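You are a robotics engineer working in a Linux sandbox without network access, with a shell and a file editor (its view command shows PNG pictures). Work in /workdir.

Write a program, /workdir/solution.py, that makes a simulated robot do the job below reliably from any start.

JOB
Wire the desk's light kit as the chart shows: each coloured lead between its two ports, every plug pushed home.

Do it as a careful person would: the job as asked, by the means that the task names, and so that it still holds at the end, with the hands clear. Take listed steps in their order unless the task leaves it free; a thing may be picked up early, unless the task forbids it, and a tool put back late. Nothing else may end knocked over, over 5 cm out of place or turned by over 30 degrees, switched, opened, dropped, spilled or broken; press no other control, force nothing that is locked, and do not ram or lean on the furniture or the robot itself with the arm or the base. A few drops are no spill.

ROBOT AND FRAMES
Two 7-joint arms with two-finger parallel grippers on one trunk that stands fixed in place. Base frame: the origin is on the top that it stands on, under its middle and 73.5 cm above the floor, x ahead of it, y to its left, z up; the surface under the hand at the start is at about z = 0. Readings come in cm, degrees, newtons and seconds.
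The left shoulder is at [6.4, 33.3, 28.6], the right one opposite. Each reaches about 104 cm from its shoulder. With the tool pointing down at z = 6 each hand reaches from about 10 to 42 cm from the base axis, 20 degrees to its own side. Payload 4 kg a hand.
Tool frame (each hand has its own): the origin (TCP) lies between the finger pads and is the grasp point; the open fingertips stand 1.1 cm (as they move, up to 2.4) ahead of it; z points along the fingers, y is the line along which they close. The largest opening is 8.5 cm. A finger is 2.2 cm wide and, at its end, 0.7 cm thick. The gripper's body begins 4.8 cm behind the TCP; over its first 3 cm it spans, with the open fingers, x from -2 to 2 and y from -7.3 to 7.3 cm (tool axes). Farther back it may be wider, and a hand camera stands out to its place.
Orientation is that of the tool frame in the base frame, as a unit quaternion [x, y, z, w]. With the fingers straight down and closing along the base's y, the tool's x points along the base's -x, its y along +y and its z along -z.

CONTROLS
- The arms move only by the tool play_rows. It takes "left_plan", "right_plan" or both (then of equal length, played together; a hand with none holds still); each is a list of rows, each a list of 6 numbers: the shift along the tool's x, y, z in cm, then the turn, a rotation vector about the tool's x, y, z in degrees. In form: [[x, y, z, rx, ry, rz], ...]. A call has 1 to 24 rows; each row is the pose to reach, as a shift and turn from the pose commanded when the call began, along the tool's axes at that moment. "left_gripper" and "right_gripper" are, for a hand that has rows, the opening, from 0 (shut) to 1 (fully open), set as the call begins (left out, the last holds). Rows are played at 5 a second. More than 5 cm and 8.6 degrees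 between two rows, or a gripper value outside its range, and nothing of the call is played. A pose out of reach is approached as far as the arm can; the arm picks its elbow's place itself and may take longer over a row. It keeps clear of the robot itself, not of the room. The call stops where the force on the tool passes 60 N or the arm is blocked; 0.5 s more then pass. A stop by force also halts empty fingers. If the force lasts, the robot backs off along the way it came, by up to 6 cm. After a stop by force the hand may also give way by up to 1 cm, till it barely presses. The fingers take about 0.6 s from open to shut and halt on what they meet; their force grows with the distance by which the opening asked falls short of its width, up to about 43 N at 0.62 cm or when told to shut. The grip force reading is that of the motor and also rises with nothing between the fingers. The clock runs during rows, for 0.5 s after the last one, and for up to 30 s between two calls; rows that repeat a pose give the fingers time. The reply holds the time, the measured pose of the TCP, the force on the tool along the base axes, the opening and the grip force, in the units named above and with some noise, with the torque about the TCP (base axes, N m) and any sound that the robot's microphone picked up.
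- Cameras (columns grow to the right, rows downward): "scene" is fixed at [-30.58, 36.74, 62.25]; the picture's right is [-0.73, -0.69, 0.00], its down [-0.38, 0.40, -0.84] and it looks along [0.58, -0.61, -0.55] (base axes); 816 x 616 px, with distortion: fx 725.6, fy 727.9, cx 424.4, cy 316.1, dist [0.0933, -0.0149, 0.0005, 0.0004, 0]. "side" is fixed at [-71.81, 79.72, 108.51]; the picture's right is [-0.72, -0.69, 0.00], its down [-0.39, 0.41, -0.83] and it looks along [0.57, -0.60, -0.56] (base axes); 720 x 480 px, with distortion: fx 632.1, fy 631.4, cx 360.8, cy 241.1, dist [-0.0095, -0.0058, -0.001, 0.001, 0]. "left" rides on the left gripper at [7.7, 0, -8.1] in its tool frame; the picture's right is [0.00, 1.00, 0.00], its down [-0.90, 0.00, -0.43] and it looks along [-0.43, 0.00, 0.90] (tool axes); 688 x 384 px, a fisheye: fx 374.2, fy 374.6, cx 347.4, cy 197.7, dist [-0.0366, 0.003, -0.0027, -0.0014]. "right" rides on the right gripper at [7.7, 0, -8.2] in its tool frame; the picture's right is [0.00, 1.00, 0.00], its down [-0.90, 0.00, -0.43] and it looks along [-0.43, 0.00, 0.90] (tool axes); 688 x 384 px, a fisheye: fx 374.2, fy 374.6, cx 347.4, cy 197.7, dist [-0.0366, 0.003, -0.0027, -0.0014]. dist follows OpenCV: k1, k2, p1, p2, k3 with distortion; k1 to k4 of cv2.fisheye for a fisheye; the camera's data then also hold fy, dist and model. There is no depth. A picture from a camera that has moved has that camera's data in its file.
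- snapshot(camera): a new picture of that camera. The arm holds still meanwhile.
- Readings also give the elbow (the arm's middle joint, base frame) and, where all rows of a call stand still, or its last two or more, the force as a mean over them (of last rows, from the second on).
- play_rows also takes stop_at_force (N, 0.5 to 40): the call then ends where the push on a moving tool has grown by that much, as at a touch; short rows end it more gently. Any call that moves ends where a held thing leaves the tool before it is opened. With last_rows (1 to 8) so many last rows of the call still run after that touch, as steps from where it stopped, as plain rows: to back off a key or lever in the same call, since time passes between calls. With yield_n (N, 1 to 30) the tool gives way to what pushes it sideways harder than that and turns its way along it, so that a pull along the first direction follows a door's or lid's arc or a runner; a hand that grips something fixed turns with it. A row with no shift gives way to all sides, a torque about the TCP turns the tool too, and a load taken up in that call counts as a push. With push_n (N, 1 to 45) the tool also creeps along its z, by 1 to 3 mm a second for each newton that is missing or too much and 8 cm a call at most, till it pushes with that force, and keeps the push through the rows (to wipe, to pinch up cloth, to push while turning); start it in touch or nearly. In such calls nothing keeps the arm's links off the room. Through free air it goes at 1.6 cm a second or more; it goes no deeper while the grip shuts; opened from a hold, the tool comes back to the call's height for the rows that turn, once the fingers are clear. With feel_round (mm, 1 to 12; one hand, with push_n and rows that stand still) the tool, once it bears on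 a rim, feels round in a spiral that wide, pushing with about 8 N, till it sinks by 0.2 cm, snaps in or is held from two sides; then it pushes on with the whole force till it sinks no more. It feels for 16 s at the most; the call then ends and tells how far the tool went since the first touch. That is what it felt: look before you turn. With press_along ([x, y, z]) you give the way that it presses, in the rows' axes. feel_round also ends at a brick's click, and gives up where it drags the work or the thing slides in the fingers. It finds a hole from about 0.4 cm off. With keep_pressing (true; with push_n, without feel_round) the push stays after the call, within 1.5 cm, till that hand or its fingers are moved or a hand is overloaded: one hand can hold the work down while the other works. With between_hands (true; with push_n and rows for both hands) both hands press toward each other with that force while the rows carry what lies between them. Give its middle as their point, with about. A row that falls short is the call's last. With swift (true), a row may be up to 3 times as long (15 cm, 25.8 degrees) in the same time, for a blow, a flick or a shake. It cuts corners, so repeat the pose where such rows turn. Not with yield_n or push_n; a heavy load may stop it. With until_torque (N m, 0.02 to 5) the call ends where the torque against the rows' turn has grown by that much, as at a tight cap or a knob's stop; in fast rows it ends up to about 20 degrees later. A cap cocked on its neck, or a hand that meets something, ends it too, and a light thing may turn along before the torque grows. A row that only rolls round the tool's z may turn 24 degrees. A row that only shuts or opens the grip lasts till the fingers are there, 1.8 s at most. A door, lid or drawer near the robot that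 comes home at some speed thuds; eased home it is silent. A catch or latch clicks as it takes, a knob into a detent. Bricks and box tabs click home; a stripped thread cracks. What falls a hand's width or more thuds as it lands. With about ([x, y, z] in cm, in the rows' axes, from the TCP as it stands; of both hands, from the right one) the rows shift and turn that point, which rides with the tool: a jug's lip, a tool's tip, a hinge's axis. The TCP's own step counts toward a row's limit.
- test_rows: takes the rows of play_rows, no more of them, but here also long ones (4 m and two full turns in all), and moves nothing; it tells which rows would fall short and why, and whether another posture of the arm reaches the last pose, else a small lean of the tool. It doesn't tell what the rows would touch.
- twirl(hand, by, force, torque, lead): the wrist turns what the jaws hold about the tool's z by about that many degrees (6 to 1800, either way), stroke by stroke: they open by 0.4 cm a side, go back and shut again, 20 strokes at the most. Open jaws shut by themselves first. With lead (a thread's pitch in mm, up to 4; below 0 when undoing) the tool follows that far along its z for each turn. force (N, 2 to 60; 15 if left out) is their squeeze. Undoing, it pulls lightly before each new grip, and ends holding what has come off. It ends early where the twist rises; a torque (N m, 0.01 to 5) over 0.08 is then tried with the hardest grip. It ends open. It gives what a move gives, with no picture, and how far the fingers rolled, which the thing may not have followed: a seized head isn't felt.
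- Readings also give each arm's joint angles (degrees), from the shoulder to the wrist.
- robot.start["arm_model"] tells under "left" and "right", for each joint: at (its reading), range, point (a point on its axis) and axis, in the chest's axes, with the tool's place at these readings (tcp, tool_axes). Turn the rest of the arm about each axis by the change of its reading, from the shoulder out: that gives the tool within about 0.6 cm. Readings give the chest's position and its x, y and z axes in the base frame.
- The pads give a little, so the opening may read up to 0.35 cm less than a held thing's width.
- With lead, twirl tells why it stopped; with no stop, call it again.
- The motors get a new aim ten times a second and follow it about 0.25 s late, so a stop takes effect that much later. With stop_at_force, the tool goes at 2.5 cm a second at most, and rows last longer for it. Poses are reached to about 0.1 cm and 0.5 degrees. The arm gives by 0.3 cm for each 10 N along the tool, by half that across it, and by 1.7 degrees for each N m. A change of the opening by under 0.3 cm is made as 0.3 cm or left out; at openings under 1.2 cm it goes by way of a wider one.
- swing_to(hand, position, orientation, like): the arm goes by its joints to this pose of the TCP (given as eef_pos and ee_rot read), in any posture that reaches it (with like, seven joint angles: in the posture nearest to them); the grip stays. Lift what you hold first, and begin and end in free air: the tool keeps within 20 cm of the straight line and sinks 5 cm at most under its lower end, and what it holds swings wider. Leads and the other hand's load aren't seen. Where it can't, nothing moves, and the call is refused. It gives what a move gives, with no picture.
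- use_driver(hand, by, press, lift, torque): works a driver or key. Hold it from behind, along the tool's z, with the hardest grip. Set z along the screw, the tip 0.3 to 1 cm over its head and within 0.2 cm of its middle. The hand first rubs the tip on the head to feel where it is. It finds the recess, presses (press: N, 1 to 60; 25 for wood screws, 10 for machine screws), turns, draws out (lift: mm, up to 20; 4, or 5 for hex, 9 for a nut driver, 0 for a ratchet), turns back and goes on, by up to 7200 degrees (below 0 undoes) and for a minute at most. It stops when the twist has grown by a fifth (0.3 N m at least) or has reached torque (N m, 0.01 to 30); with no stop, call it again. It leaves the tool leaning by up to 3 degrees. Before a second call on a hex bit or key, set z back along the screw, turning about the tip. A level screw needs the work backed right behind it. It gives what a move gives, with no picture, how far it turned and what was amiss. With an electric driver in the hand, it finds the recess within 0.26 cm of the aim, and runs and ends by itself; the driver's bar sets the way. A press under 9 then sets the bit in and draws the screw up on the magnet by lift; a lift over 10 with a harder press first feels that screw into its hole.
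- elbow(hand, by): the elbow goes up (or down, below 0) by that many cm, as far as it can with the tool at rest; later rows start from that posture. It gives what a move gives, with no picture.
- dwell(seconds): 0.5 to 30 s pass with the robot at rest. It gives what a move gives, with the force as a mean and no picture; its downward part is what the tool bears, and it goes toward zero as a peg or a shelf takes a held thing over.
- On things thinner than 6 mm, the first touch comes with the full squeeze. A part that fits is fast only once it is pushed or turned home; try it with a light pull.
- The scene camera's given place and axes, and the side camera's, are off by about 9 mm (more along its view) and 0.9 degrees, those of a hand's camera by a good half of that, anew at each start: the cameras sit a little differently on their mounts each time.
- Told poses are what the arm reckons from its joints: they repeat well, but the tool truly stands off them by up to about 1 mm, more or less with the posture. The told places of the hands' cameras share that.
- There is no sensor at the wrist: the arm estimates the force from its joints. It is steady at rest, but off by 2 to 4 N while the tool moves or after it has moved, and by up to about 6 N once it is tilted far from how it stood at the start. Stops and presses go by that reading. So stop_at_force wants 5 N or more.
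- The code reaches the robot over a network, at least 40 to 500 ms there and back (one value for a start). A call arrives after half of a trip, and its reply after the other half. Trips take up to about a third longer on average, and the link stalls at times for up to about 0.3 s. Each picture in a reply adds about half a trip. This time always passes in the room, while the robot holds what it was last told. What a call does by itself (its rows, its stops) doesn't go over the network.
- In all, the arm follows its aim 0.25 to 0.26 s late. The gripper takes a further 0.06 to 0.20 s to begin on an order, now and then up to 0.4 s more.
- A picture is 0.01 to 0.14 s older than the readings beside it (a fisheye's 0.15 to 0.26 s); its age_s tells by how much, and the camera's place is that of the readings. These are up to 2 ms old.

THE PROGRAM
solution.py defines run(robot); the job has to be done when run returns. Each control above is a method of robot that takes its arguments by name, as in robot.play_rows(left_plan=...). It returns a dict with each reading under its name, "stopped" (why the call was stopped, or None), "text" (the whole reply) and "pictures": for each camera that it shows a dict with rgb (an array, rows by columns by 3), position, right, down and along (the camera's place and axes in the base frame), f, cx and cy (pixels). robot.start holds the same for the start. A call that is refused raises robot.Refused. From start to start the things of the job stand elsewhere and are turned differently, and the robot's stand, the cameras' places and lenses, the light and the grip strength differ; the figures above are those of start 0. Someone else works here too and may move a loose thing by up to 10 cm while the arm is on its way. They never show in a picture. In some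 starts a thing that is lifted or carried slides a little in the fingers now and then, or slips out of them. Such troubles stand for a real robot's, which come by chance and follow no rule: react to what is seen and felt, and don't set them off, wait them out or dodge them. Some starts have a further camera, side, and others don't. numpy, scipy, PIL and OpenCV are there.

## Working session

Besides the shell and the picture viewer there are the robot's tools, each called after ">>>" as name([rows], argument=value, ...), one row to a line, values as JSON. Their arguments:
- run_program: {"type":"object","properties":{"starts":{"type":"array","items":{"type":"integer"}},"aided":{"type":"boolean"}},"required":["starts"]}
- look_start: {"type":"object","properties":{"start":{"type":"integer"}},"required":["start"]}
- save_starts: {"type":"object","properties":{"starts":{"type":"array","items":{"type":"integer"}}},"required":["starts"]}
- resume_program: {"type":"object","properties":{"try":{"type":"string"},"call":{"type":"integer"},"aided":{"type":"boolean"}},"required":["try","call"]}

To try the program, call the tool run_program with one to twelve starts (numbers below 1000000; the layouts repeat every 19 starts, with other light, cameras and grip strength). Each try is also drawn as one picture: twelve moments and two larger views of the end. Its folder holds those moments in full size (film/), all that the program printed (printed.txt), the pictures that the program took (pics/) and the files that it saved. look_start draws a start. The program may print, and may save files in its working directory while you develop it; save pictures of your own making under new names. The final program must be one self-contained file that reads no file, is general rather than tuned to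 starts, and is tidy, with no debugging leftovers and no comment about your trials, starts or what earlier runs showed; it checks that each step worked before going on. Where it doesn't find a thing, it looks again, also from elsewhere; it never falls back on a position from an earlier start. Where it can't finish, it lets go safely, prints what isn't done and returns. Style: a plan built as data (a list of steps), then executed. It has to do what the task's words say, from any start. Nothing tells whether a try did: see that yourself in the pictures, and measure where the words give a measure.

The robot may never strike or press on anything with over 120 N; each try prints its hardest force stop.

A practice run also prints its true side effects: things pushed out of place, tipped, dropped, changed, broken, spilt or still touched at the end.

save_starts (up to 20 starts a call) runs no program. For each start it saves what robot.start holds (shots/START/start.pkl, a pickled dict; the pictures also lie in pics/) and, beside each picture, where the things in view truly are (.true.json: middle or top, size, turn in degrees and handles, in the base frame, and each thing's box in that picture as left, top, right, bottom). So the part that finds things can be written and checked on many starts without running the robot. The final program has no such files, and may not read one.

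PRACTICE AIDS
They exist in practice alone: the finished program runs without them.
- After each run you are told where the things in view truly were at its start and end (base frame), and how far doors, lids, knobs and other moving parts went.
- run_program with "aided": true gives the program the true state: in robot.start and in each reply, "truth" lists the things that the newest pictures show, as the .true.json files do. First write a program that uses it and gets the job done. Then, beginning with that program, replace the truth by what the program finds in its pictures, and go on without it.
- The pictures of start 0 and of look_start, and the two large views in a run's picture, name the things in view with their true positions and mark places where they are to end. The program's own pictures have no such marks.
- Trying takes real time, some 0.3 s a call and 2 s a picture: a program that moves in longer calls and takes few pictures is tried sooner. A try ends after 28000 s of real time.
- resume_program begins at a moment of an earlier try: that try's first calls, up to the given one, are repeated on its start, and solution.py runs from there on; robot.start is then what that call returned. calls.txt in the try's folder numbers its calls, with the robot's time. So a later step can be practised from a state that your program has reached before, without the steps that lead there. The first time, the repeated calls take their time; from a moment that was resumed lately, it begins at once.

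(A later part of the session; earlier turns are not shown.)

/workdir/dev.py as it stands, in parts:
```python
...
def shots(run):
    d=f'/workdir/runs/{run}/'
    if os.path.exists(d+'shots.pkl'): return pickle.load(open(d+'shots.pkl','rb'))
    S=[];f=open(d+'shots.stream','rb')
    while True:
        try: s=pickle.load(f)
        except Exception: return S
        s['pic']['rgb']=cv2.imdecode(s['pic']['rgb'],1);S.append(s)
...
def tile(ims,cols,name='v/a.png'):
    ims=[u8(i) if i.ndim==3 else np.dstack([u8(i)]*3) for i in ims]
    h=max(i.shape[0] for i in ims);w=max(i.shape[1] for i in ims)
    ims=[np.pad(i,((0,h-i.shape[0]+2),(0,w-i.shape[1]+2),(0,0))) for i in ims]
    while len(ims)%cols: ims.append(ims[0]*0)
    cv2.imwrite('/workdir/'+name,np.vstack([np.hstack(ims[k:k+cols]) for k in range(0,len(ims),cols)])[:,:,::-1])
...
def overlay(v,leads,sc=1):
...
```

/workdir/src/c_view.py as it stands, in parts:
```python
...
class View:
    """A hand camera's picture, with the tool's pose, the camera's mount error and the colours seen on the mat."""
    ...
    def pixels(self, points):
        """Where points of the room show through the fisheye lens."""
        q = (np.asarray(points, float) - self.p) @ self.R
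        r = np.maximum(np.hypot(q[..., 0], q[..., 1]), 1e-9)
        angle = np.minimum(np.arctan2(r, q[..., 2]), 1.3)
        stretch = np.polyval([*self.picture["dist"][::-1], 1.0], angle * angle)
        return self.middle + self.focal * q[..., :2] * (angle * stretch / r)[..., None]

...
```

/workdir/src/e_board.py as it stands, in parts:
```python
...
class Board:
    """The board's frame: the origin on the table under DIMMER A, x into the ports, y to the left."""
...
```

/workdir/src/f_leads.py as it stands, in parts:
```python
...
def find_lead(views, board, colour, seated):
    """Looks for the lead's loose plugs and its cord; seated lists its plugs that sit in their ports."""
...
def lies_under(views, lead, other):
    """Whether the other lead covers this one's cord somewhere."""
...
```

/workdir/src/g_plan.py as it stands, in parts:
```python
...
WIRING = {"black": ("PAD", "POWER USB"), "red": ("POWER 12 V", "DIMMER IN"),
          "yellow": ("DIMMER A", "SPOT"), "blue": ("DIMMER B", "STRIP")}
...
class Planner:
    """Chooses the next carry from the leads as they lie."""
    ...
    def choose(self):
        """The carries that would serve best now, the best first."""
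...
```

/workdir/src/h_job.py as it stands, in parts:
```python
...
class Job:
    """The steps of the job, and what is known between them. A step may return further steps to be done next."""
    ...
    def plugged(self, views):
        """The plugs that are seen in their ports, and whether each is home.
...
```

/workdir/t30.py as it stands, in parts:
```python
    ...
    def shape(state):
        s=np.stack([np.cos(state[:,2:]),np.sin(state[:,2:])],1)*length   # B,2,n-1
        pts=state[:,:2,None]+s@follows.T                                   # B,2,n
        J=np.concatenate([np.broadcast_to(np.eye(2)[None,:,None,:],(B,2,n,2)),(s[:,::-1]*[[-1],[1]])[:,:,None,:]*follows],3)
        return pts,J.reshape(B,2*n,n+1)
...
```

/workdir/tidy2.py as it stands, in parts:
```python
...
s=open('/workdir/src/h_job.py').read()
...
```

```bash
cd /workdir; cp old/solution_final_037.py solution.py; python sm.py 038; grep -n "rank\|CARRY\|SHOT\|under" runs/038_start608/log.txt | sed -n 10,60p | cut -c1-200
```

```text
== 038_start608
    0.21172741214220384  [ 0.57, 0.11, 0.58, -0.27, 0.28, -0.07] ,  [ 32.46, -15.95, -0.04]  [ 0.21, 0.16, 0.09, -0.71, -0.45, -0.09] ,  [ 32.46, -15.99, -0.04] 0.041761771381071386
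 blu SHIFT cord 25,-18>13,-13 l 30,-4,70 R o1.7 |c 1.110
 blu DIMMER B l 26,-5,28 R o2.8 |tilt -5.8 q0.97 |t0.55 |p-0.0
 blu SHIFT cord 15,-20>17,-15 l 9,-27,-130 F~ o1.7 |c 0.050
 blu STRIP l 7,-20,-161 R~ o2.8 r-18 |t0.48 |p-0.12
 red DIMMER IN l 24,-11,-73 R o2.8 |t0.46 |p-0.07
 yel DIMMER A l 20,-19,77 R o2.8 |t0.54 |p-0.05
 yel SPOT l 19,-32,-92 R~ o2.8 |t0.44 |p-0.08
 red POWER 12 V l 21,5,81 R o2.8 |t0.53 |p-0.0
 bla POWER USB l 19,-13,-69 R o2.6 |t0.47 |p-0.04
 bla PAD r 15,16,96 R o3.1 |aim 0.35,-0.35,-1.2 q0.97 |t0.32 |p-0.14
35:    SHOT 9 view_ports 
37:    SHOT 10 view_ports 
39:    SHOT 11 view_ports 
41:    SHOT 12 view_ports 
50:    SHOT 13 survey []
52:    SHOT 14 survey []
89:  under {'black': set(), 'red': set(), 'yellow': set(), 'blue': set()}
91:  rank black PAD [16.9  12.15  0.6 ] 78 0.9 harm 14.4 way 0.2
92:  rank black POWER USB [ 19.01 -12.53   0.6 ] -68 0.9 harm 7.7 way 0.1
93:  rank red POWER 12 V [23.73 13.59  0.7 ] 74 0.96 harm 23.5 way 0.1
94:  rank red DIMMER IN [ 23.75 -10.89   0.7 ] -73 0.93 harm 12.7 way 1.0
95:  rank yellow DIMMER A [ 19.84 -19.34   0.7 ] 78 0.96 harm 6.5 way 0.0
96:  rank yellow SPOT [ 21.89 -43.63   0.7 ] -69 0.94 harm 14.5 way 1.0
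97:  rank blue DIMMER B [29.79 -4.25  0.7 ] 70 0.96 harm 2.6 way None
98:  rank blue STRIP [ 28.56 -28.57   0.7 ] -77 0.95 harm 5.0 way None
99:CARRY blue None left [29.79 -4.25  0.7 ] 70 grasp [ 25.06 -18.5    2.42] [ 0.  0. -1.] REV goal [ 13.43 -13.44   2.57] [ 25.06 -18.5    0.5 ] 5.6 1.7 0.0 [  81.   44.   21.   81.  -17.   59. -151.]
105:    SHOT 15 take_aim []
124:    SHOT 16 survey []
126:    SHOT 17 survey []
165:  under {'black': {'blue'}, 'red': {'blue'}, 'yellow': set(), 'blue': set()}
167:  rank black POWER USB [ 19.02 -12.44   0.6 ] -68 0.94 harm 11.6 way None
168:  rank black PAD [16.93 12.21  0.6 ] 77 0.91 harm 17.9 way 0.2
169:  rank red POWER 12 V [23.73 13.7   0.7 ] 74 0.98 harm 21.6 way 0.1
170:  rank red DIMMER IN [ 23.75 -10.79   0.7 ] -73 0.97 harm 10.8 way 0.0
171:  rank yellow SPOT [ 21.88 -43.56   0.7 ] -69 0.98 harm 2.9 way 1.0
172:  rank yellow DIMMER A [ 19.83 -19.27   0.7 ] 77 0.98 harm 3.0 way 0.0
173:  rank blue STRIP [ 11.03 -23.81   0.7 ] -105 0.98 harm 5.0 way 3.6
174:  rank blue DIMMER B [25.74 -5.22  0.7 ] 28 0.96 harm 2.5 way 0.0
175:CARRY blue DIMMER B left [25.74 -5.22  0.7 ] 28 grasp [25.47 -5.36  2.47] [ 0.  0. -1.] REV goal [ 30.68 -20.44   5.47] None 0.1 2.8 0 [ 66.  30.   5. 106.  -3.  44. -88.]
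181:    SHOT 18 take_aim []
192:    SHOT 19 line_up []
208:    SHOT 20 survey []
210:    SHOT 21 survey []
247:  under {'black': set(), 'red': set(), 'yellow': set(), 'blue': set()}
249:  rank black POWER USB [ 19.01 -12.48   0.6 ] -68 0.95 harm 7.6 way 0.1
250:  rank black PAD [16.9  12.23  0.6 ] 77 0.91 harm 13.9 way 0.3
251:  rank red POWER 12 V [23.71 13.69  0.7 ] 74 0.98 harm 6.0 way 0.1
252:  rank red DIMMER IN [ 23.75 -10.8    0.7 ] -73 0.97 harm 3.2 way 0.0
253:  rank yellow SPOT [ 21.9  -43.56   0.7 ] -69 0.98 harm 6.5 way 1.0
254:  rank yellow DIMMER A [ 19.79 -19.39   0.7 ] 77 0.9 harm 4.5 way None
255:  rank blue STRIP [  9.45 -26.91   0.7 ] -130 0.99 harm 0.0 way None
256:CARRY blue None left [  9.45 -26.91   0.7 ] -130 grasp [ 15.11 -19.48   2.58] [-0.14 -0.1  -0.98] FWD goal [ 17.32 -14.51   2.73] [ 14.82 -19.69   0.51] 4.8 1.7 0.0 [ 77.  38.   7.  91. -18.  50. 
262:    SHOT 22 take_aim []
280:    SHOT 23 survey []
282:    SHOT 24 survey []
318:  under {'black': set(), 'red': set(), 'yellow': set(), 'blue': set()}
320:  rank black POWER USB [ 18.92 -12.54   0.6 ] -70 0.93 harm 7.7 way 0.0
321:  rank black PAD [17.01 12.19  0.6 ] 77 0.91 harm 14.1 way 0.2
322:  rank red POWER 12 V [23.81 13.65  0.7 ] 74 0.97 harm 5.9 way 0.1
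323:  rank red DIMMER IN [ 23.76 -10.83   0.7 ] -73 0.97 harm 3.1 way 0.0
324:  rank yellow DIMMER A [ 19.82 -19.28   0.7 ] 77 0.97 harm 4.5 way 0.1
```

```bash
cd /workdir && cat runs/037_start608/pics/118_left.json; grep -n "^adjust" runs/038_start608/log.txt; cat > t71.py <<'E'
from dev import *
import dev,json
from PIL import Image
S0=shots('038_start608')
class Rb: start=pickle.load(open('shots/0/start.pkl','rb'))
def load(name,run='037_start608',width=8.5):
    side=name.split('_')[1]
    ref=[s for s in S0 if s['side']==side and s['tag'] in('survey','take_aim')][0]
    j=json.load(open(f'runs/{run}/pics/{name}.json'))
    pic=dict(j);pic['rgb']=np.array(Image.open(f'runs/{run}/pics/{name}.png').convert('RGB'))
    A=lambda p:np.array([p['right'],p['down'],p['along']],float).T
    Rc=ref['pose'][1].T@A(ref['pic']);pc=ref['pose'][1].T@(np.array(ref['pic']['position'])-ref['pose'][0])
    R=A(pic)@np.linalg.inv(Rc);p=np.array(pic['position'])-R@pc
    return View(pic,(p,R),width,ref['mount'],ref['mat'].astype(float)),ref
def state(names,clicks=(),quiet=False,run='037_start608'):
    J=Job(Rb);J.calibrated=J.hands
    V=[]
    for n in names:
        v,ref=load(n,run);V.append(v)
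    for h in J.hands:
        h.board=Board(*[s for s in S0 if s['side']==h.side and s['tag'] in('survey','take_aim')][0]['board'])
        h.joints=h.rest_joints
        if h.side==ref['side']: J.hand=h;h.joints=ref['q']
    J.clicks=Counter(clicks);l=dev.log
    if quiet: dev.log=lambda *a:0
    J.seated=J.plugged(V);J.leads={c:find_lead(V,J.hand.board,c,[p for p in J.seated if p.colour==c]) for c in WIRING};dev.log=l
    f={c:L for c,L in J.leads.items() if L.plugs}
    J.under={c:{o for o in f if o!=c and lies_under(V,f[c],f[o])} for c in f}
    return J,V
def show(J,V,tries=None,n=2,name='v/a.png'):
    t=time.time();w=Planner(J.hands,J.hand,J.leads,J.under,Counter(tries or {}),[]).choose();print(round(time.time()-t,1),J.under)
    for p in J.leads['blue'].plugs: print('blue',p.centre,round(p.yaw),round(p.quality,2),p.port)
    for c in w[:3]: print('->',c.plug.colour,c.port,c.hand.side,c.grasp[0],c.grasp[1][:,2],c.goal[0],c.cord_point,round(c.cost,1),c.opening,c.roll)
    ims=[]
    for v in V[:n]:
        im=overlay(v,J.leads.values(),2)
        if w:
            for (p,R),col in((w[0].grasp,(0,255,0)),(w[0].goal,(0,255,255))):
                for sg in(1,-1):
                    q=p+np.array([[-1.1,sg*w[0].opening/2,2.4],[1.1,sg*w[0].opening/2,2.4]])@R.T
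                    cv2.polylines(im,[np.round(v.pixels(q)*2).astype(np.int32)],False,col,2)
        ims.append(im)
    tile(ims,1,name);return w
N=lambda *k,s='left':[f'{i:03d}_{s}' for i in k]
ALL=['PAD','POWER USB','POWER 12 V','DIMMER IN']
STATES={'A':(N(86,89),[]),'B':(N(118,121,124,126,128),['DIMMER B']),'C':(N(148,151,153,155,158),['DIMMER B']),
 'D':(N(321,323,325,328,330),ALL+['DIMMER B']),'E':(N(350,352,354,356,358),ALL),'F':(N(417,419,421,423,425),ALL+['DIMMER A','SPOT']),
 'G':(N(285,287,289,291,303,s='right'),ALL+['DIMMER B'])}
if __name__=='__main__':
    for k in sys.argv[1]:
        print('=====',k);J,V=state(*STATES[k]);show(J,V,name=f'v/{k}.png')
E
python t71.py ABCDEFG 2>&1 | grep -v "cand black\|cand red\|cand yellow\|  port"
```

```text
{"position": [31.46, -25.03, 36.09], "right": [-0.005, -1.0, 0.0011], "down": [-0.9369, 0.005, 0.3494], "along": [-0.3494, 0.0008, -0.9369], "f": 374.2, "cx": 347.4, "cy": 197.7, "fy": 374.6, "dist": [-0.0366, 0.003, -0.0027, -0.0014], "model": "fisheye", "age_s": 0.205}43:adjust [[np.int64(3), np.int64(5), np.int64(8), np.int64(7), np.int64(4), np.int64(3)], [np.int64(3), np.int64(4), np.int64(8), np.int64(8), np.int64(3), np.int64(3)]] [3, 5, 8, 7, 4, 3, 3, 4, 8, 8, 5, 3] 0.21172741214220384 (array([ 0.57,  0.11,  0.58, -0.27,  0.28, -0.07]), array([ 32.46, -15.95,  -0.04])) (array([ 0.21,  0.16,  0.09, -0.71, -0.45, -0.09]), array([ 32.46, -15.99,  -0.04])) 0.041761771381071386
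===== A
   cand blue [ 21.33 -17.94   0.7 ] -46 [0.97 0.96 0.93]
   cand blue [24.2  -1.82  0.7 ] 14 [0.97 0.97 0.94]
   cand blue [33.1  26.53  0.7 ] -111 [0.8  0.74 0.31]
   cand blue [28.17 26.38  0.7 ] 112 [0.8  0.69 0.  ]
   cand blue [33.18 21.34  0.7 ] 98 [0.75 0.74 0.52]
   cand blue [28.17 21.92  0.7 ] -74 [0.67 0.6  0.  ]
   cand blue [22.83 -2.14  0.7 ] -168 [0.55 0.6  0.  ]
   cand blue [ 20.18 -16.48   0.7 ] 123 [0.5  0.53 0.  ]
  rank black POWER USB [ 19.05 -12.48   0.6 ] -69 0.94 harm 11.9 way None
  rank black PAD [16.97 12.23  0.6 ] 78 0.93 harm 17.9 way 0.3
  rank red POWER 12 V [23.77 13.7   0.7 ] 73 0.98 harm 20.0 way 0.1
  rank red DIMMER IN [ 23.79 -10.79   0.7 ] -73 0.98 harm 9.2 way 0.0
  rank yellow SPOT [ 21.93 -43.51   0.7 ] -69 0.98 harm 7.0 way 1.0
  rank yellow DIMMER A [ 19.3  -19.12   0.7 ] 84 0.97 harm 9.6 way 2.6
  rank blue DIMMER B [24.2  -1.82  0.7 ] 14 0.97 harm 8.3 way 0.0
  rank blue STRIP [ 21.33 -17.94   0.7 ] -46 0.96 harm 5.0 way None
    BLOCKED yellow SPOT False 2.1 -0.0
    BLOCKED yellow SPOT False 2.4 -0.0
    BLOCKED yellow SPOT False 2.4 -0.9
    BLOCKED yellow SPOT False 2.6 -0.4
    BLOCKED yellow SPOT False 2.7 -0.9
    BLOCKED yellow SPOT False 2.7 -0.6
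    BLOCKED yellow SPOT False 2.9 -0.0
    BLOCKED yellow SPOT False 2.9 -1.6
    BLOCKED yellow SPOT False 2.9 -0.4
    BLOCKED yellow SPOT False 3.1 -0.6
    BLOCKED yellow SPOT False 3.2 -1.6
    BLOCKED yellow SPOT False 3.2 -0.9
    BLOCKED yellow SPOT False 3.4 -0.4
    BLOCKED yellow SPOT False 3.4 -1.9
    BLOCKED yellow SPOT False 3.5 -0.6
    BLOCKED yellow SPOT False 3.7 -1.6
    BLOCKED yellow SPOT False 3.8 -1.9
    BLOCKED yellow SPOT False 4.2 -1.9
2.4 {'black': {'blue'}, 'red': {'blue'}, 'yellow': set(), 'blue': set()}
blue [24.2  -1.82  0.7 ] 14 0.97 None
blue [ 21.33 -17.94   0.7 ] -46 0.96 None
-> blue DIMMER B left [23.91 -1.89  2.47] [ 0.  0. -1.] [ 30.68 -20.44   5.47] None 0.3 2.8 0
-> blue DIMMER B left [23.78 -1.92  2.54] [ 0.07  0.02 -1.  ] [ 30.55 -20.44   5.54] None 0.3 2.8 0
-> blue DIMMER B left [23.97 -1.87  2.54] [-0.07 -0.02 -1.  ] [ 30.74 -20.44   5.54] None 0.4 2.8 0
===== B
   cand blue [ 22.79 -18.07   0.7 ] -10 [0.84 0.81 0.26]
   cand blue [33.2  21.85  0.7 ] -85 [0.66 0.62 0.  ]
   cand blue [33.28 26.23  0.7 ] 77 [0.62 0.53 0.  ]
   cand blue [28.38 25.91  0.7 ] 102 [0.61 0.49 0.  ]
   cand blue [28.36 21.21  0.7 ] -79 [0.59 0.47 0.  ]
   cand blue [ 21.46 -17.9    0.7 ] 177 [0.52 0.55 0.  ]
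  rank black POWER USB [ 19.07 -12.47   0.6 ] -68 0.92 harm 7.7 way 0.9
  rank black PAD [17.   12.12  0.6 ] 78 0.9 harm 14.3 way 0.2
  rank red POWER 12 V [23.74 13.61  0.7 ] 73 0.97 harm 6.1 way 0.1
  rank red DIMMER IN [ 23.79 -10.81   0.7 ] -73 0.97 harm 3.3 way 0.1
  rank yellow SPOT [ 21.93 -43.6    0.7 ] -69 0.98 harm 6.5 way 1.0
  rank yellow DIMMER A [ 19.29 -19.16   0.7 ] 84 0.91 harm 4.5 way 0.2
  rank blue STRIP [  7.   -13.74   0.7 ] 173 0.08 harm 0.0 way None
3.4 {'black': set(), 'red': set(), 'yellow': set(), 'blue': set()}
blue [ 30.98 -20.38   3.7 ] 0 0.98 DIMMER B
blue [  7.   -13.74   0.7 ] 173 0.08 None
-> blue None left [ 16.27 -15.05   5.39] [ 0.  0. -1.] [ 18.3  -14.07   5.54] [ 16.27 -15.05   4.46] 7.2 1.7 0.0
-> blue None left [ 17.03 -15.14   5.74] [ 0.17 -0.04 -0.98] [ 20.41 -14.35   5.89] [ 17.18 -15.18   4.84] 7.6 1.7 0.0
-> blue None left [ 16.11 -15.02   5.37] [ 0.17 -0.02 -0.98] [ 20.49 -13.09   5.52] [ 16.27 -15.05   4.46] 7.7 1.7 0.0
===== C
   cand blue [ 25.35 -17.58   0.7 ] 3 [0.88 0.89 0.44]
   cand blue [33.19 21.85  0.7 ] -86 [0.66 0.62 0.  ]
   cand blue [33.26 26.23  0.7 ] 78 [0.61 0.51 0.  ]
   cand blue [28.37 25.92  0.7 ] 102 [0.61 0.48 0.  ]
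   cand blue [28.36 21.23  0.7 ] -79 [0.58 0.47 0.  ]
   cand blue [ 24.   -17.51   0.7 ] 173 [0.55 0.54 0.  ]
   cand blue [23.73 13.59  0.7 ] 74 [0.46 0.25 0.  ]
  rank black POWER USB [ 19.08 -12.49   0.6 ] -68 0.93 harm 7.7 way 0.2
  rank black PAD [17.   12.14  0.6 ] 77 0.91 harm 14.2 way 0.2
  rank red DIMMER IN [ 23.78 -10.81   0.7 ] -73 0.97 harm 3.3 way 0.1
  rank red POWER 12 V [23.74 13.63  0.7 ] 74 0.97 harm 6.1 way 0.1
  rank yellow SPOT [ 21.91 -43.6    0.7 ] -69 0.98 harm 8.5 way 1.0
  rank yellow DIMMER A [ 19.28 -19.2    0.7 ] 84 0.92 harm 14.5 way 0.2
  rank blue STRIP [ 25.35 -17.58   0.7 ] 3 0.89 harm 0.0 way None
4.5 {'black': set(), 'red': set(), 'yellow': set(), 'blue': set()}
blue [ 30.95 -20.27   3.7 ] -1 0.97 DIMMER B
blue [ 25.35 -17.58   0.7 ] 3 0.89 None
-> red DIMMER IN left [ 23.69 -10.52   2.47] [ 0.  0. -1.] [ 30.68 -11.44   5.47] None 0.2 2.8 0
-> red DIMMER IN left [ 23.66 -10.4    2.54] [ 0.02 -0.07 -1.  ] [ 30.56 -11.44   5.54] None 0.3 2.8 0
-> red DIMMER IN left [ 23.71 -10.58   2.54] [-0.02  0.07 -1.  ] [ 30.74 -11.44   5.54] None 0.4 2.8 0
===== D
   cand blue [ 25.23 -17.31   0.7 ] 6 [0.87 0.88 0.3 ]
   cand blue [33.17 21.89  0.7 ] -86 [0.66 0.61 0.  ]
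   cand blue [33.24 26.24  0.7 ] 78 [0.62 0.5  0.  ]
   cand blue [28.37 25.87  0.7 ] 103 [0.61 0.47 0.  ]
   cand blue [28.36 21.2   0.7 ] -80 [0.58 0.46 0.  ]
   cand blue [ 24.   -17.37   0.7 ] 176 [0.57 0.59 0.  ]
  rank yellow SPOT [ 21.93 -43.58   0.7 ] -69 0.98 harm 8.5 way 1.0
  rank yellow DIMMER A [ 19.29 -19.17   0.7 ] 83 0.9 harm 14.5 way None
  rank blue STRIP [ 25.24 -17.32   0.7 ] 5 0.88 harm 0.0 way None
3.1 {'black': set(), 'red': set(), 'yellow': set(), 'blue': set()}
blue [ 30.9  -20.33   3.7 ] 0 0.95 DIMMER B
blue [ 25.24 -17.32   0.7 ] 5 0.88 None
-> blue None left [ 25.24 -17.32   2.51] [ 0.  0. -1.] [ 23.03 -30.1    2.66] None 12.5 2.2 0.0
-> blue None left [ 25.24 -17.32   2.51] [ 0.  0. -1.] [ 24.99 -30.14   2.66] None 13.9 2.2 0.0
-> blue None left [ 25.2  -16.87   2.83] [ 0.02 -0.21 -0.98] [ 14.65 -22.25   2.98] None 16.5 2.2 0.0
===== E
   cand blue [ 30.92 -27.85   0.7 ] 53 [0.75 0.82 0.68]
   cand blue [ 27.87 -31.65   0.7 ] 35 [0.73 0.65 0.  ]
   cand blue [33.18 21.87  0.7 ] -85 [0.66 0.62 0.  ]
   cand blue [33.24 26.22  0.7 ] 78 [0.62 0.5  0.  ]
   cand blue [ 21.71 -34.9    0.7 ] -157 [0.62 0.6  0.  ]
   cand blue [28.37 25.91  0.7 ] 102 [0.61 0.49 0.  ]
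   cand blue [28.35 21.23  0.7 ] -80 [0.58 0.47 0.  ]
   cand blue [ 26.47 -32.83   0.7 ] -138 [0.58 0.56 0.  ]
  rank yellow SPOT [ 21.91 -43.6    0.7 ] -69 0.98 harm 12.2 way 1.0
  rank yellow DIMMER A [ 19.23 -19.2    0.7 ] 84 0.97 harm 5.0 way 0.0
  rank blue DIMMER B [ 30.92 -27.85   0.7 ] 53 0.82 harm 9.0 way None
  rank blue STRIP [ 13.86 -39.66   0.7 ] -137 0.09 harm 6.3 way None
1.3 {'black': set(), 'red': set(), 'yellow': set(), 'blue': {'yellow'}}
blue [ 30.92 -27.85   0.7 ] 53 0.82 None
blue [ 13.86 -39.66   0.7 ] -137 0.09 None
-> yellow DIMMER A left [ 19.2  -19.5    2.47] [ 0.  0. -1.] [ 30.68 -15.94   5.47] None 0.3 2.8 0
-> yellow DIMMER A left [ 19.19 -19.62   2.54] [ 0.01  0.07 -1.  ] [ 30.55 -15.94   5.54] None 0.4 2.8 0
-> yellow DIMMER A left [ 19.21 -19.44   2.54] [-0.01 -0.07 -1.  ] [ 30.74 -15.94   5.54] None 0.4 2.8 0
===== F
   cand blue [ 26.96 -32.5    0.7 ] -134 [0.74 0.59 0.  ]
   cand blue [ 21.74 -34.98   0.7 ] -155 [0.68 0.65 0.  ]
   cand blue [33.17 21.94  0.7 ] -85 [0.64 0.59 0.  ]
   cand blue [ 28.47 -31.35   0.7 ] 27 [0.64 0.6  0.  ]
   cand blue [28.37 25.79  0.7 ] -88 [0.6  0.34 0.  ]
   cand blue [33.27 26.23  0.7 ] 79 [0.59 0.5  0.  ]
   cand blue [ 30.83 -27.97   0.7 ] 51 [0.58 0.73 0.66]
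   cand blue [28.35 21.21  0.7 ] -80 [0.58 0.46 0.  ]
0.0 {'black': set(), 'red': set(), 'yellow': set()}
===== G
   cand blue [ 25.37 -17.7    0.7 ] 3 [0.85 0.89 0.29]
   cand blue [33.37 26.35  0.7 ] 72 [0.7  0.58 0.  ]
   cand blue [33.23 21.33  0.7 ] -85 [0.68 0.67 0.  ]
   cand blue [28.45 25.74  0.7 ] -90 [0.62 0.42 0.  ]
   cand blue [28.47 21.04  0.7 ] -77 [0.6  0.48 0.  ]
   cand blue [ 24.01 -17.71   0.7 ] 177 [0.55 0.54 0.  ]
  rank yellow SPOT [ 21.9  -43.75   0.7 ] -69 0.98 harm 8.5 way 1.5
  rank yellow DIMMER A [ 19.32 -19.3    0.7 ] 84 0.92 harm 14.8 way None
  rank blue STRIP [ 25.37 -17.7    0.7 ] 3 0.89 harm 0.0 way None
3.0 {'black': set(), 'red': set(), 'yellow': set(), 'blue': set()}
blue [ 31.   -20.39   3.7 ] -1 0.98 DIMMER B
blue [ 25.37 -17.7    0.7 ] 3 0.89 None
-> blue None left [ 25.37 -17.7    2.51] [ 0.  0. -1.] [ 23.16 -30.48   2.66] None 12.4 2.2 0.0
-> blue None left [ 25.37 -17.7    2.51] [ 0.  0. -1.] [ 25.12 -30.53   2.66] None 13.7 2.2 0.0
-> blue None left [ 24.94 -17.24   2.98] [ 0.18 -0.2  -0.96] [ 13.68 -20.93   3.13] None 14.5 2.2 0.0
```

```bash
cd /workdir && python - <<'E'
import cv2,numpy as np
ims=[]
for k in 'BCDE':
    a=cv2.imread(f'v/{k}.png');h=a.shape[0]//2
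    ims.append(np.hstack([a[60:560,350:1100],a[h+60:h+560,750:1376]]) if k!='C' and k!='B' or True else None)
cv2.imwrite('v/a.png',np.vstack(ims))
E
```

```text
(no output)
```

View /workdir/v/a.png

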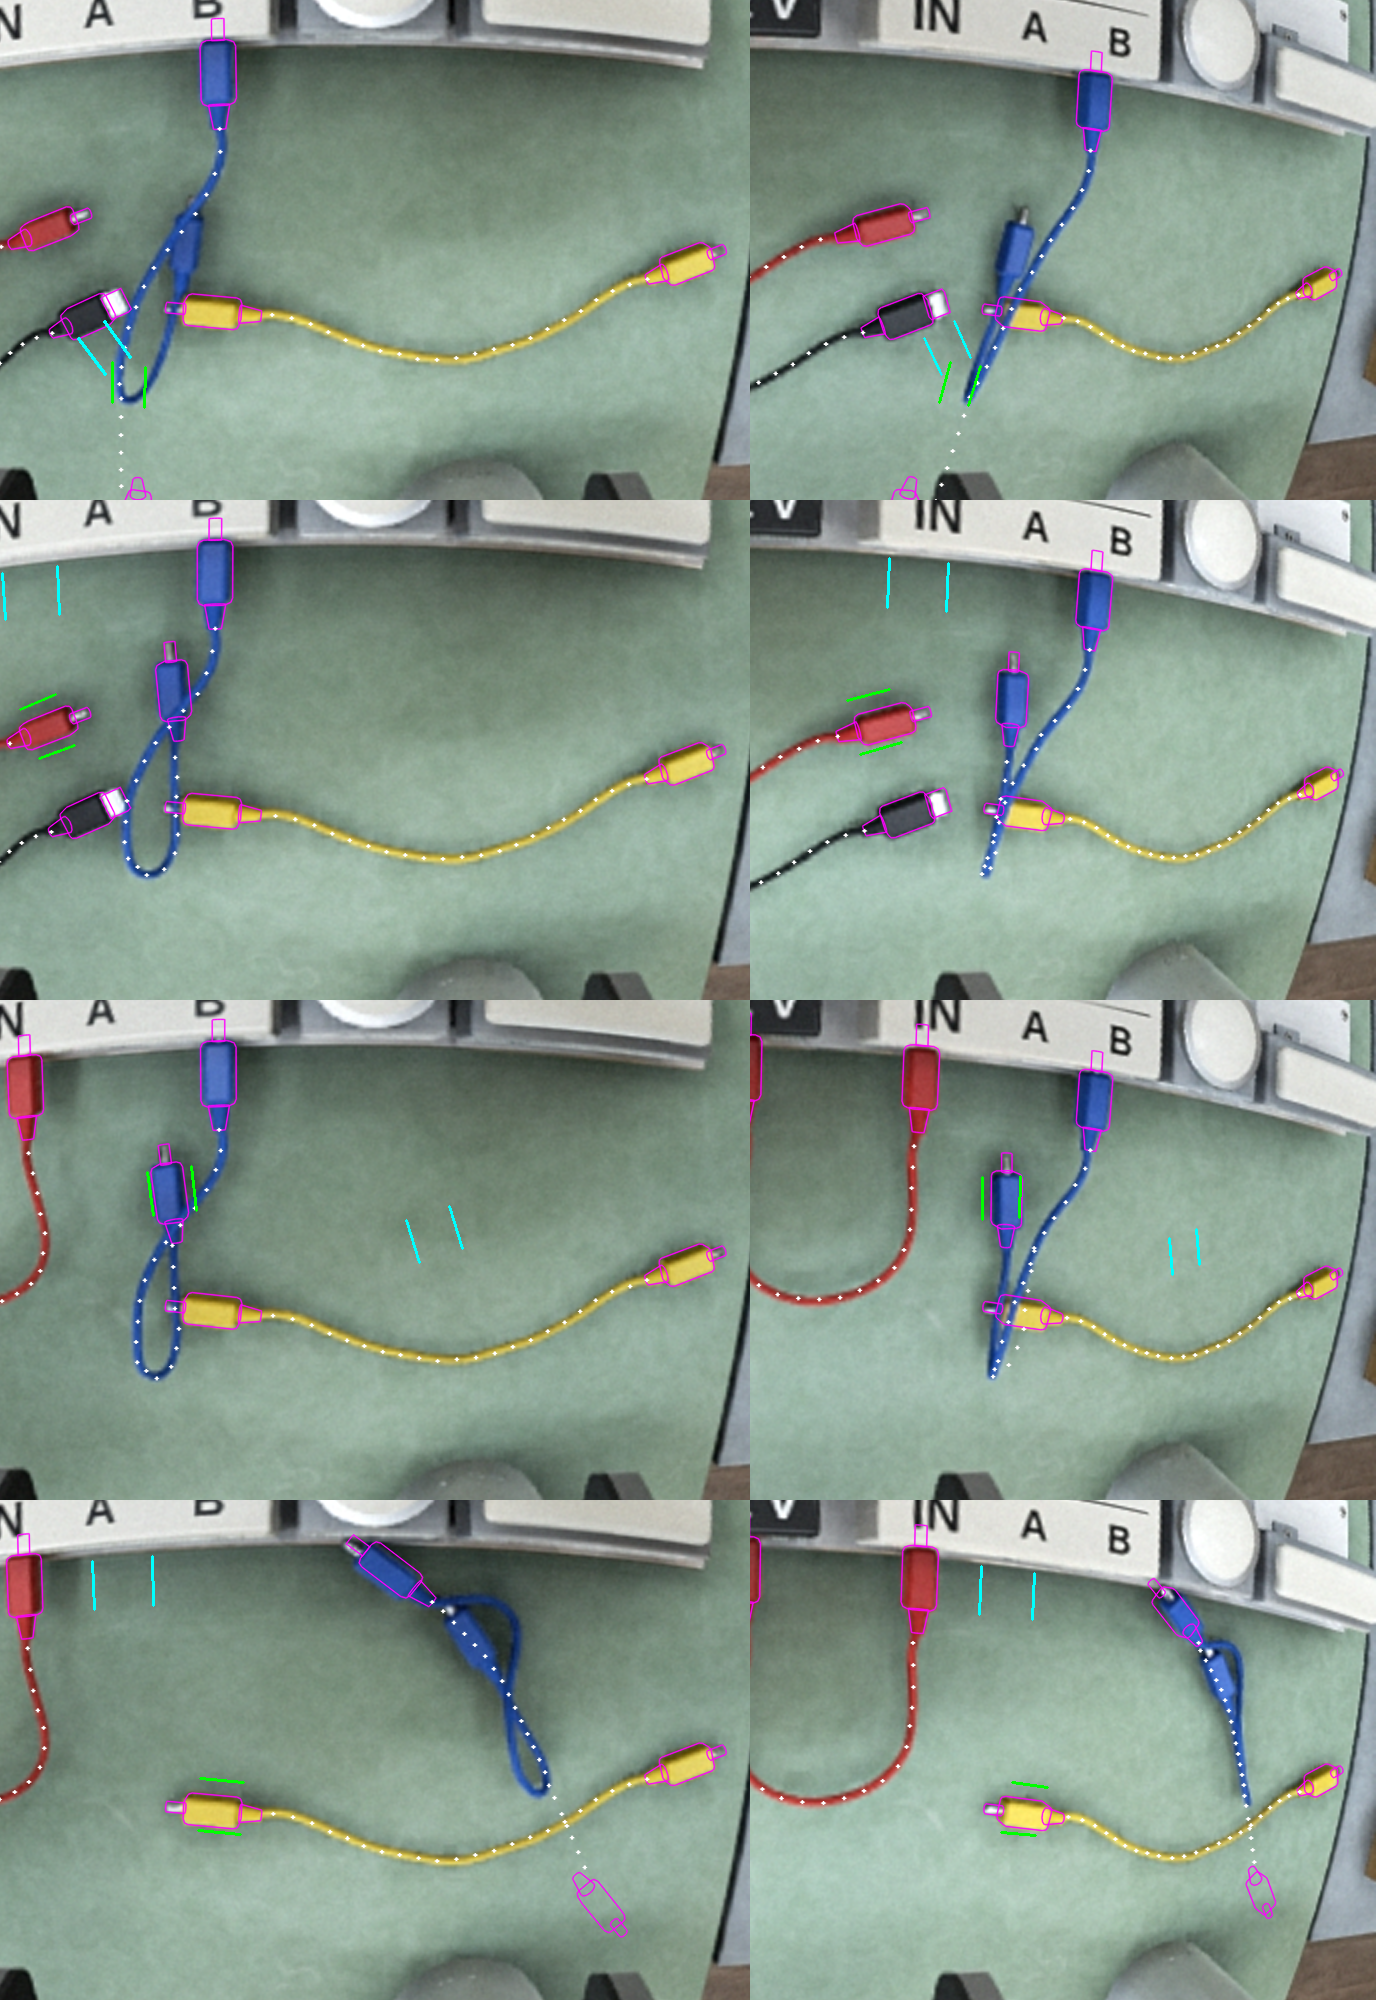

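```bash
cd /workdir && grep -n "^CARRY [a-z]* None [a-z]* \[[^]]* 3\.7 *\]" runs/*/log.txt | cut -c1-120; for f in $(grep -l "^CARRY [a-z]* None [a-z]* \[[^]]* 3\.7 *\]" runs/*/log.txt | tail -3); do n=$(grep -n "^CARRY [a-z]* None [a-z]* \[[^]]* 3\.7 *\]" $f | head -1 | cut -d: -f1); echo $f; sed -n "$n,$((n+22))p" $f | cut -c1-230; done; sed -n '/^3[0-3][0-9] /p' runs/037_start608/calls.txt | head -12 >/dev/null; sed -n 270,310p runs/037_start608/calls.txt | tr '\n' ';'
```

```text
runs/014_start119/log.txt:856:CARRY yellow None right [ 30.53 -10.95   3.7 ] 0 grasp [ 30.53 -10.95   5.51] [ 0.  0. -1.
runs/014_start119/log.txt:989:CARRY yellow None right [ 30.45 -21.93   3.7 ] 0 grasp [ 30.45 -21.93   5.51] [ 0.  0. -1.
runs/014_start119/log.txt
CARRY yellow None right [ 30.53 -10.95   3.7 ] 0 grasp [ 30.53 -10.95   5.51] [ 0.  0. -1.] REV goal [ 23.66 -11.28   5.66] None 2.0 2.2 0.0 [ -98.  -26. -122.  120.  -29.   49.   -7.]
 step use right 671
 step approach right 671
      play right 3 2.2 [24.51  4.04 27.21] [24.54  4.03 27.21] F [-0.8, 1.9, -1.3] w 2.21 None  675.3
      swing right [ 30.53 -10.95  14.51] [ 0.02 -0.03 -0.03] [ -98.  -26. -122.  120.  -29.   49.   -7.] [ -97.  -27. -120.  120.  -31.   50.   -5.] None 678.0
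 step take_aim right 678
    SHOT 69 take_aim []
    aim [ 0.11 -0.02  0.  ] 1.5 0.84
 step pinch right 678
      play right 2 None [ 30.64 -10.96  11.51] [ 30.61 -10.98  11.46] F [0.6, 0.7, -1.1] w 2.23 None  679.3
      play right 16 None [ 30.64 -10.96   5.51] [ 30.69 -10.93   5.52] F [0.9, 1.1, -1.7] w 2.21 None  683.1
      play right 3 0 [ 30.64 -10.96   5.51] [ 30.67 -11.02   5.52] F [0.0, -1.1, -1.5] w 1.36 None  684.9
 step bring right 685
      play right 22 None [ 23.66 -11.28   8.16] [ 23.64 -11.31   8.14] F [0.4, 2.3, -1.6] w 1.36 pop  689.9
 step set_down right 690
      play right 8 None [ 23.66 -11.28   5.66] [ 23.63 -11.32   5.66] F [-1.2, 2.6, -1.5] w 1.36 None  692.1
 step let_go right 692
      play right 3 2.3600000000000003 [ 23.66 -11.28   5.66] [ 23.63 -11.33   5.65] F [-1.3, 2.7, -1.4] w 2.35 None  693.5
      play right 4 None [ 23.66 -11.28  10.66] [ 23.64 -11.3   10.72] F [0.9, 1.7, -3.1] w 2.35 None  695.0
      play right 1 None [ 23.66 -11.28  12.  ] [ 23.6  -11.3   12.01] F [0.8, 1.7, -2.7] w 2.35 None  695.8
      play right 2 8.5 [ 23.66 -11.28  16.  ] [ 23.68 -11.3   15.97] F [-0.1, 0.8, -1.9] w 8.52 None  697.3
 step survey right 697
      swing right [ 24.49 -23.96  27.21] [ 0.04 -0.    0.03] [ -82.   24. -133.  125.   23.   70.  -60.] [ -80.   25. -132.  125.   24.   71.  -61.] None 701.0
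270 576.3 s test_rows;271 577.6 s play_rows;272 586.2 s swing_to;273 588.1 s play_rows;274 588.4 s snapshot;275 591.5 s swing_to;276 591.7 s snapshot;277 597.7 s swing_to;278 597.9 s snapshot;279 600.8 s swing_to;280 600.9 s snapshot;281 603.0 s swing_to;282 603.1 s snapshot;283 614.2 s play_rows;284 616.2 s swing_to;285 616.4 s test_rows;286 616.5 s snapshot;287 617.0 s test_rows;288 618.1 s play_rows;289 622.0 s play_rows;290 623.6 s play_rows;291 629.1 s play_rows;292 632.2 s play_rows;293 634.5 s play_rows;294 636.1 s play_rows;295 637.6 s play_rows;296 638.7 s play_rows;297 638.8 s test_rows;298 640.3 s play_rows;299 642.1 s swing_to;300 643.8 s play_rows;301 644.0 s snapshot;302 647.2 s swing_to;303 647.3 s snapshot;304 653.4 s swing_to;305 653.6 s snapshot;306 656.6 s swing_to;307 656.8 s snapshot;308 658.9 s swing_to;309 659.0 s snapshot;310 668.3 s play_rows;
```

```bash
cd /workdir && sed -n 280,296p src/g_plan.py
```

```text
            opening = 2 * (half_body(plug.colour)[1] + play)
            p, R, _ = plug_holds(plug.colour, opening)
            p, R = plug.world(p), plug.axes @ R
            room = crowding(clearance(p, R, opening, balls, True) - margin) + 5 * (0.7 - play) ** 2
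            eases = {hand: hand.ease_from_above(p, R) - margin for hand in self.hands}
            found += [Carry(plug, (p[k], R[k]), opening, goal, cost + room[k] + 0.15 * max(0, 3 - eases[hand][k]) ** 2,
                            hand, CARRY_HEIGHT - plug.centre[2], port, roll)
                      for k, hand, roll, goal, cost in self.arrivals(plug.colour, port, opening)
                      if room[k] < 50 and eases[hand][k] > 0]
        return sorted(found, key=lambda carry: carry.cost)

    def with_postures(self, carries):
        """Those of the carries for which their arm has a posture, the best first."""
        found = []
        for hand in self.hands:
            mine, kinds = [], set()
            for carry in carries:
```

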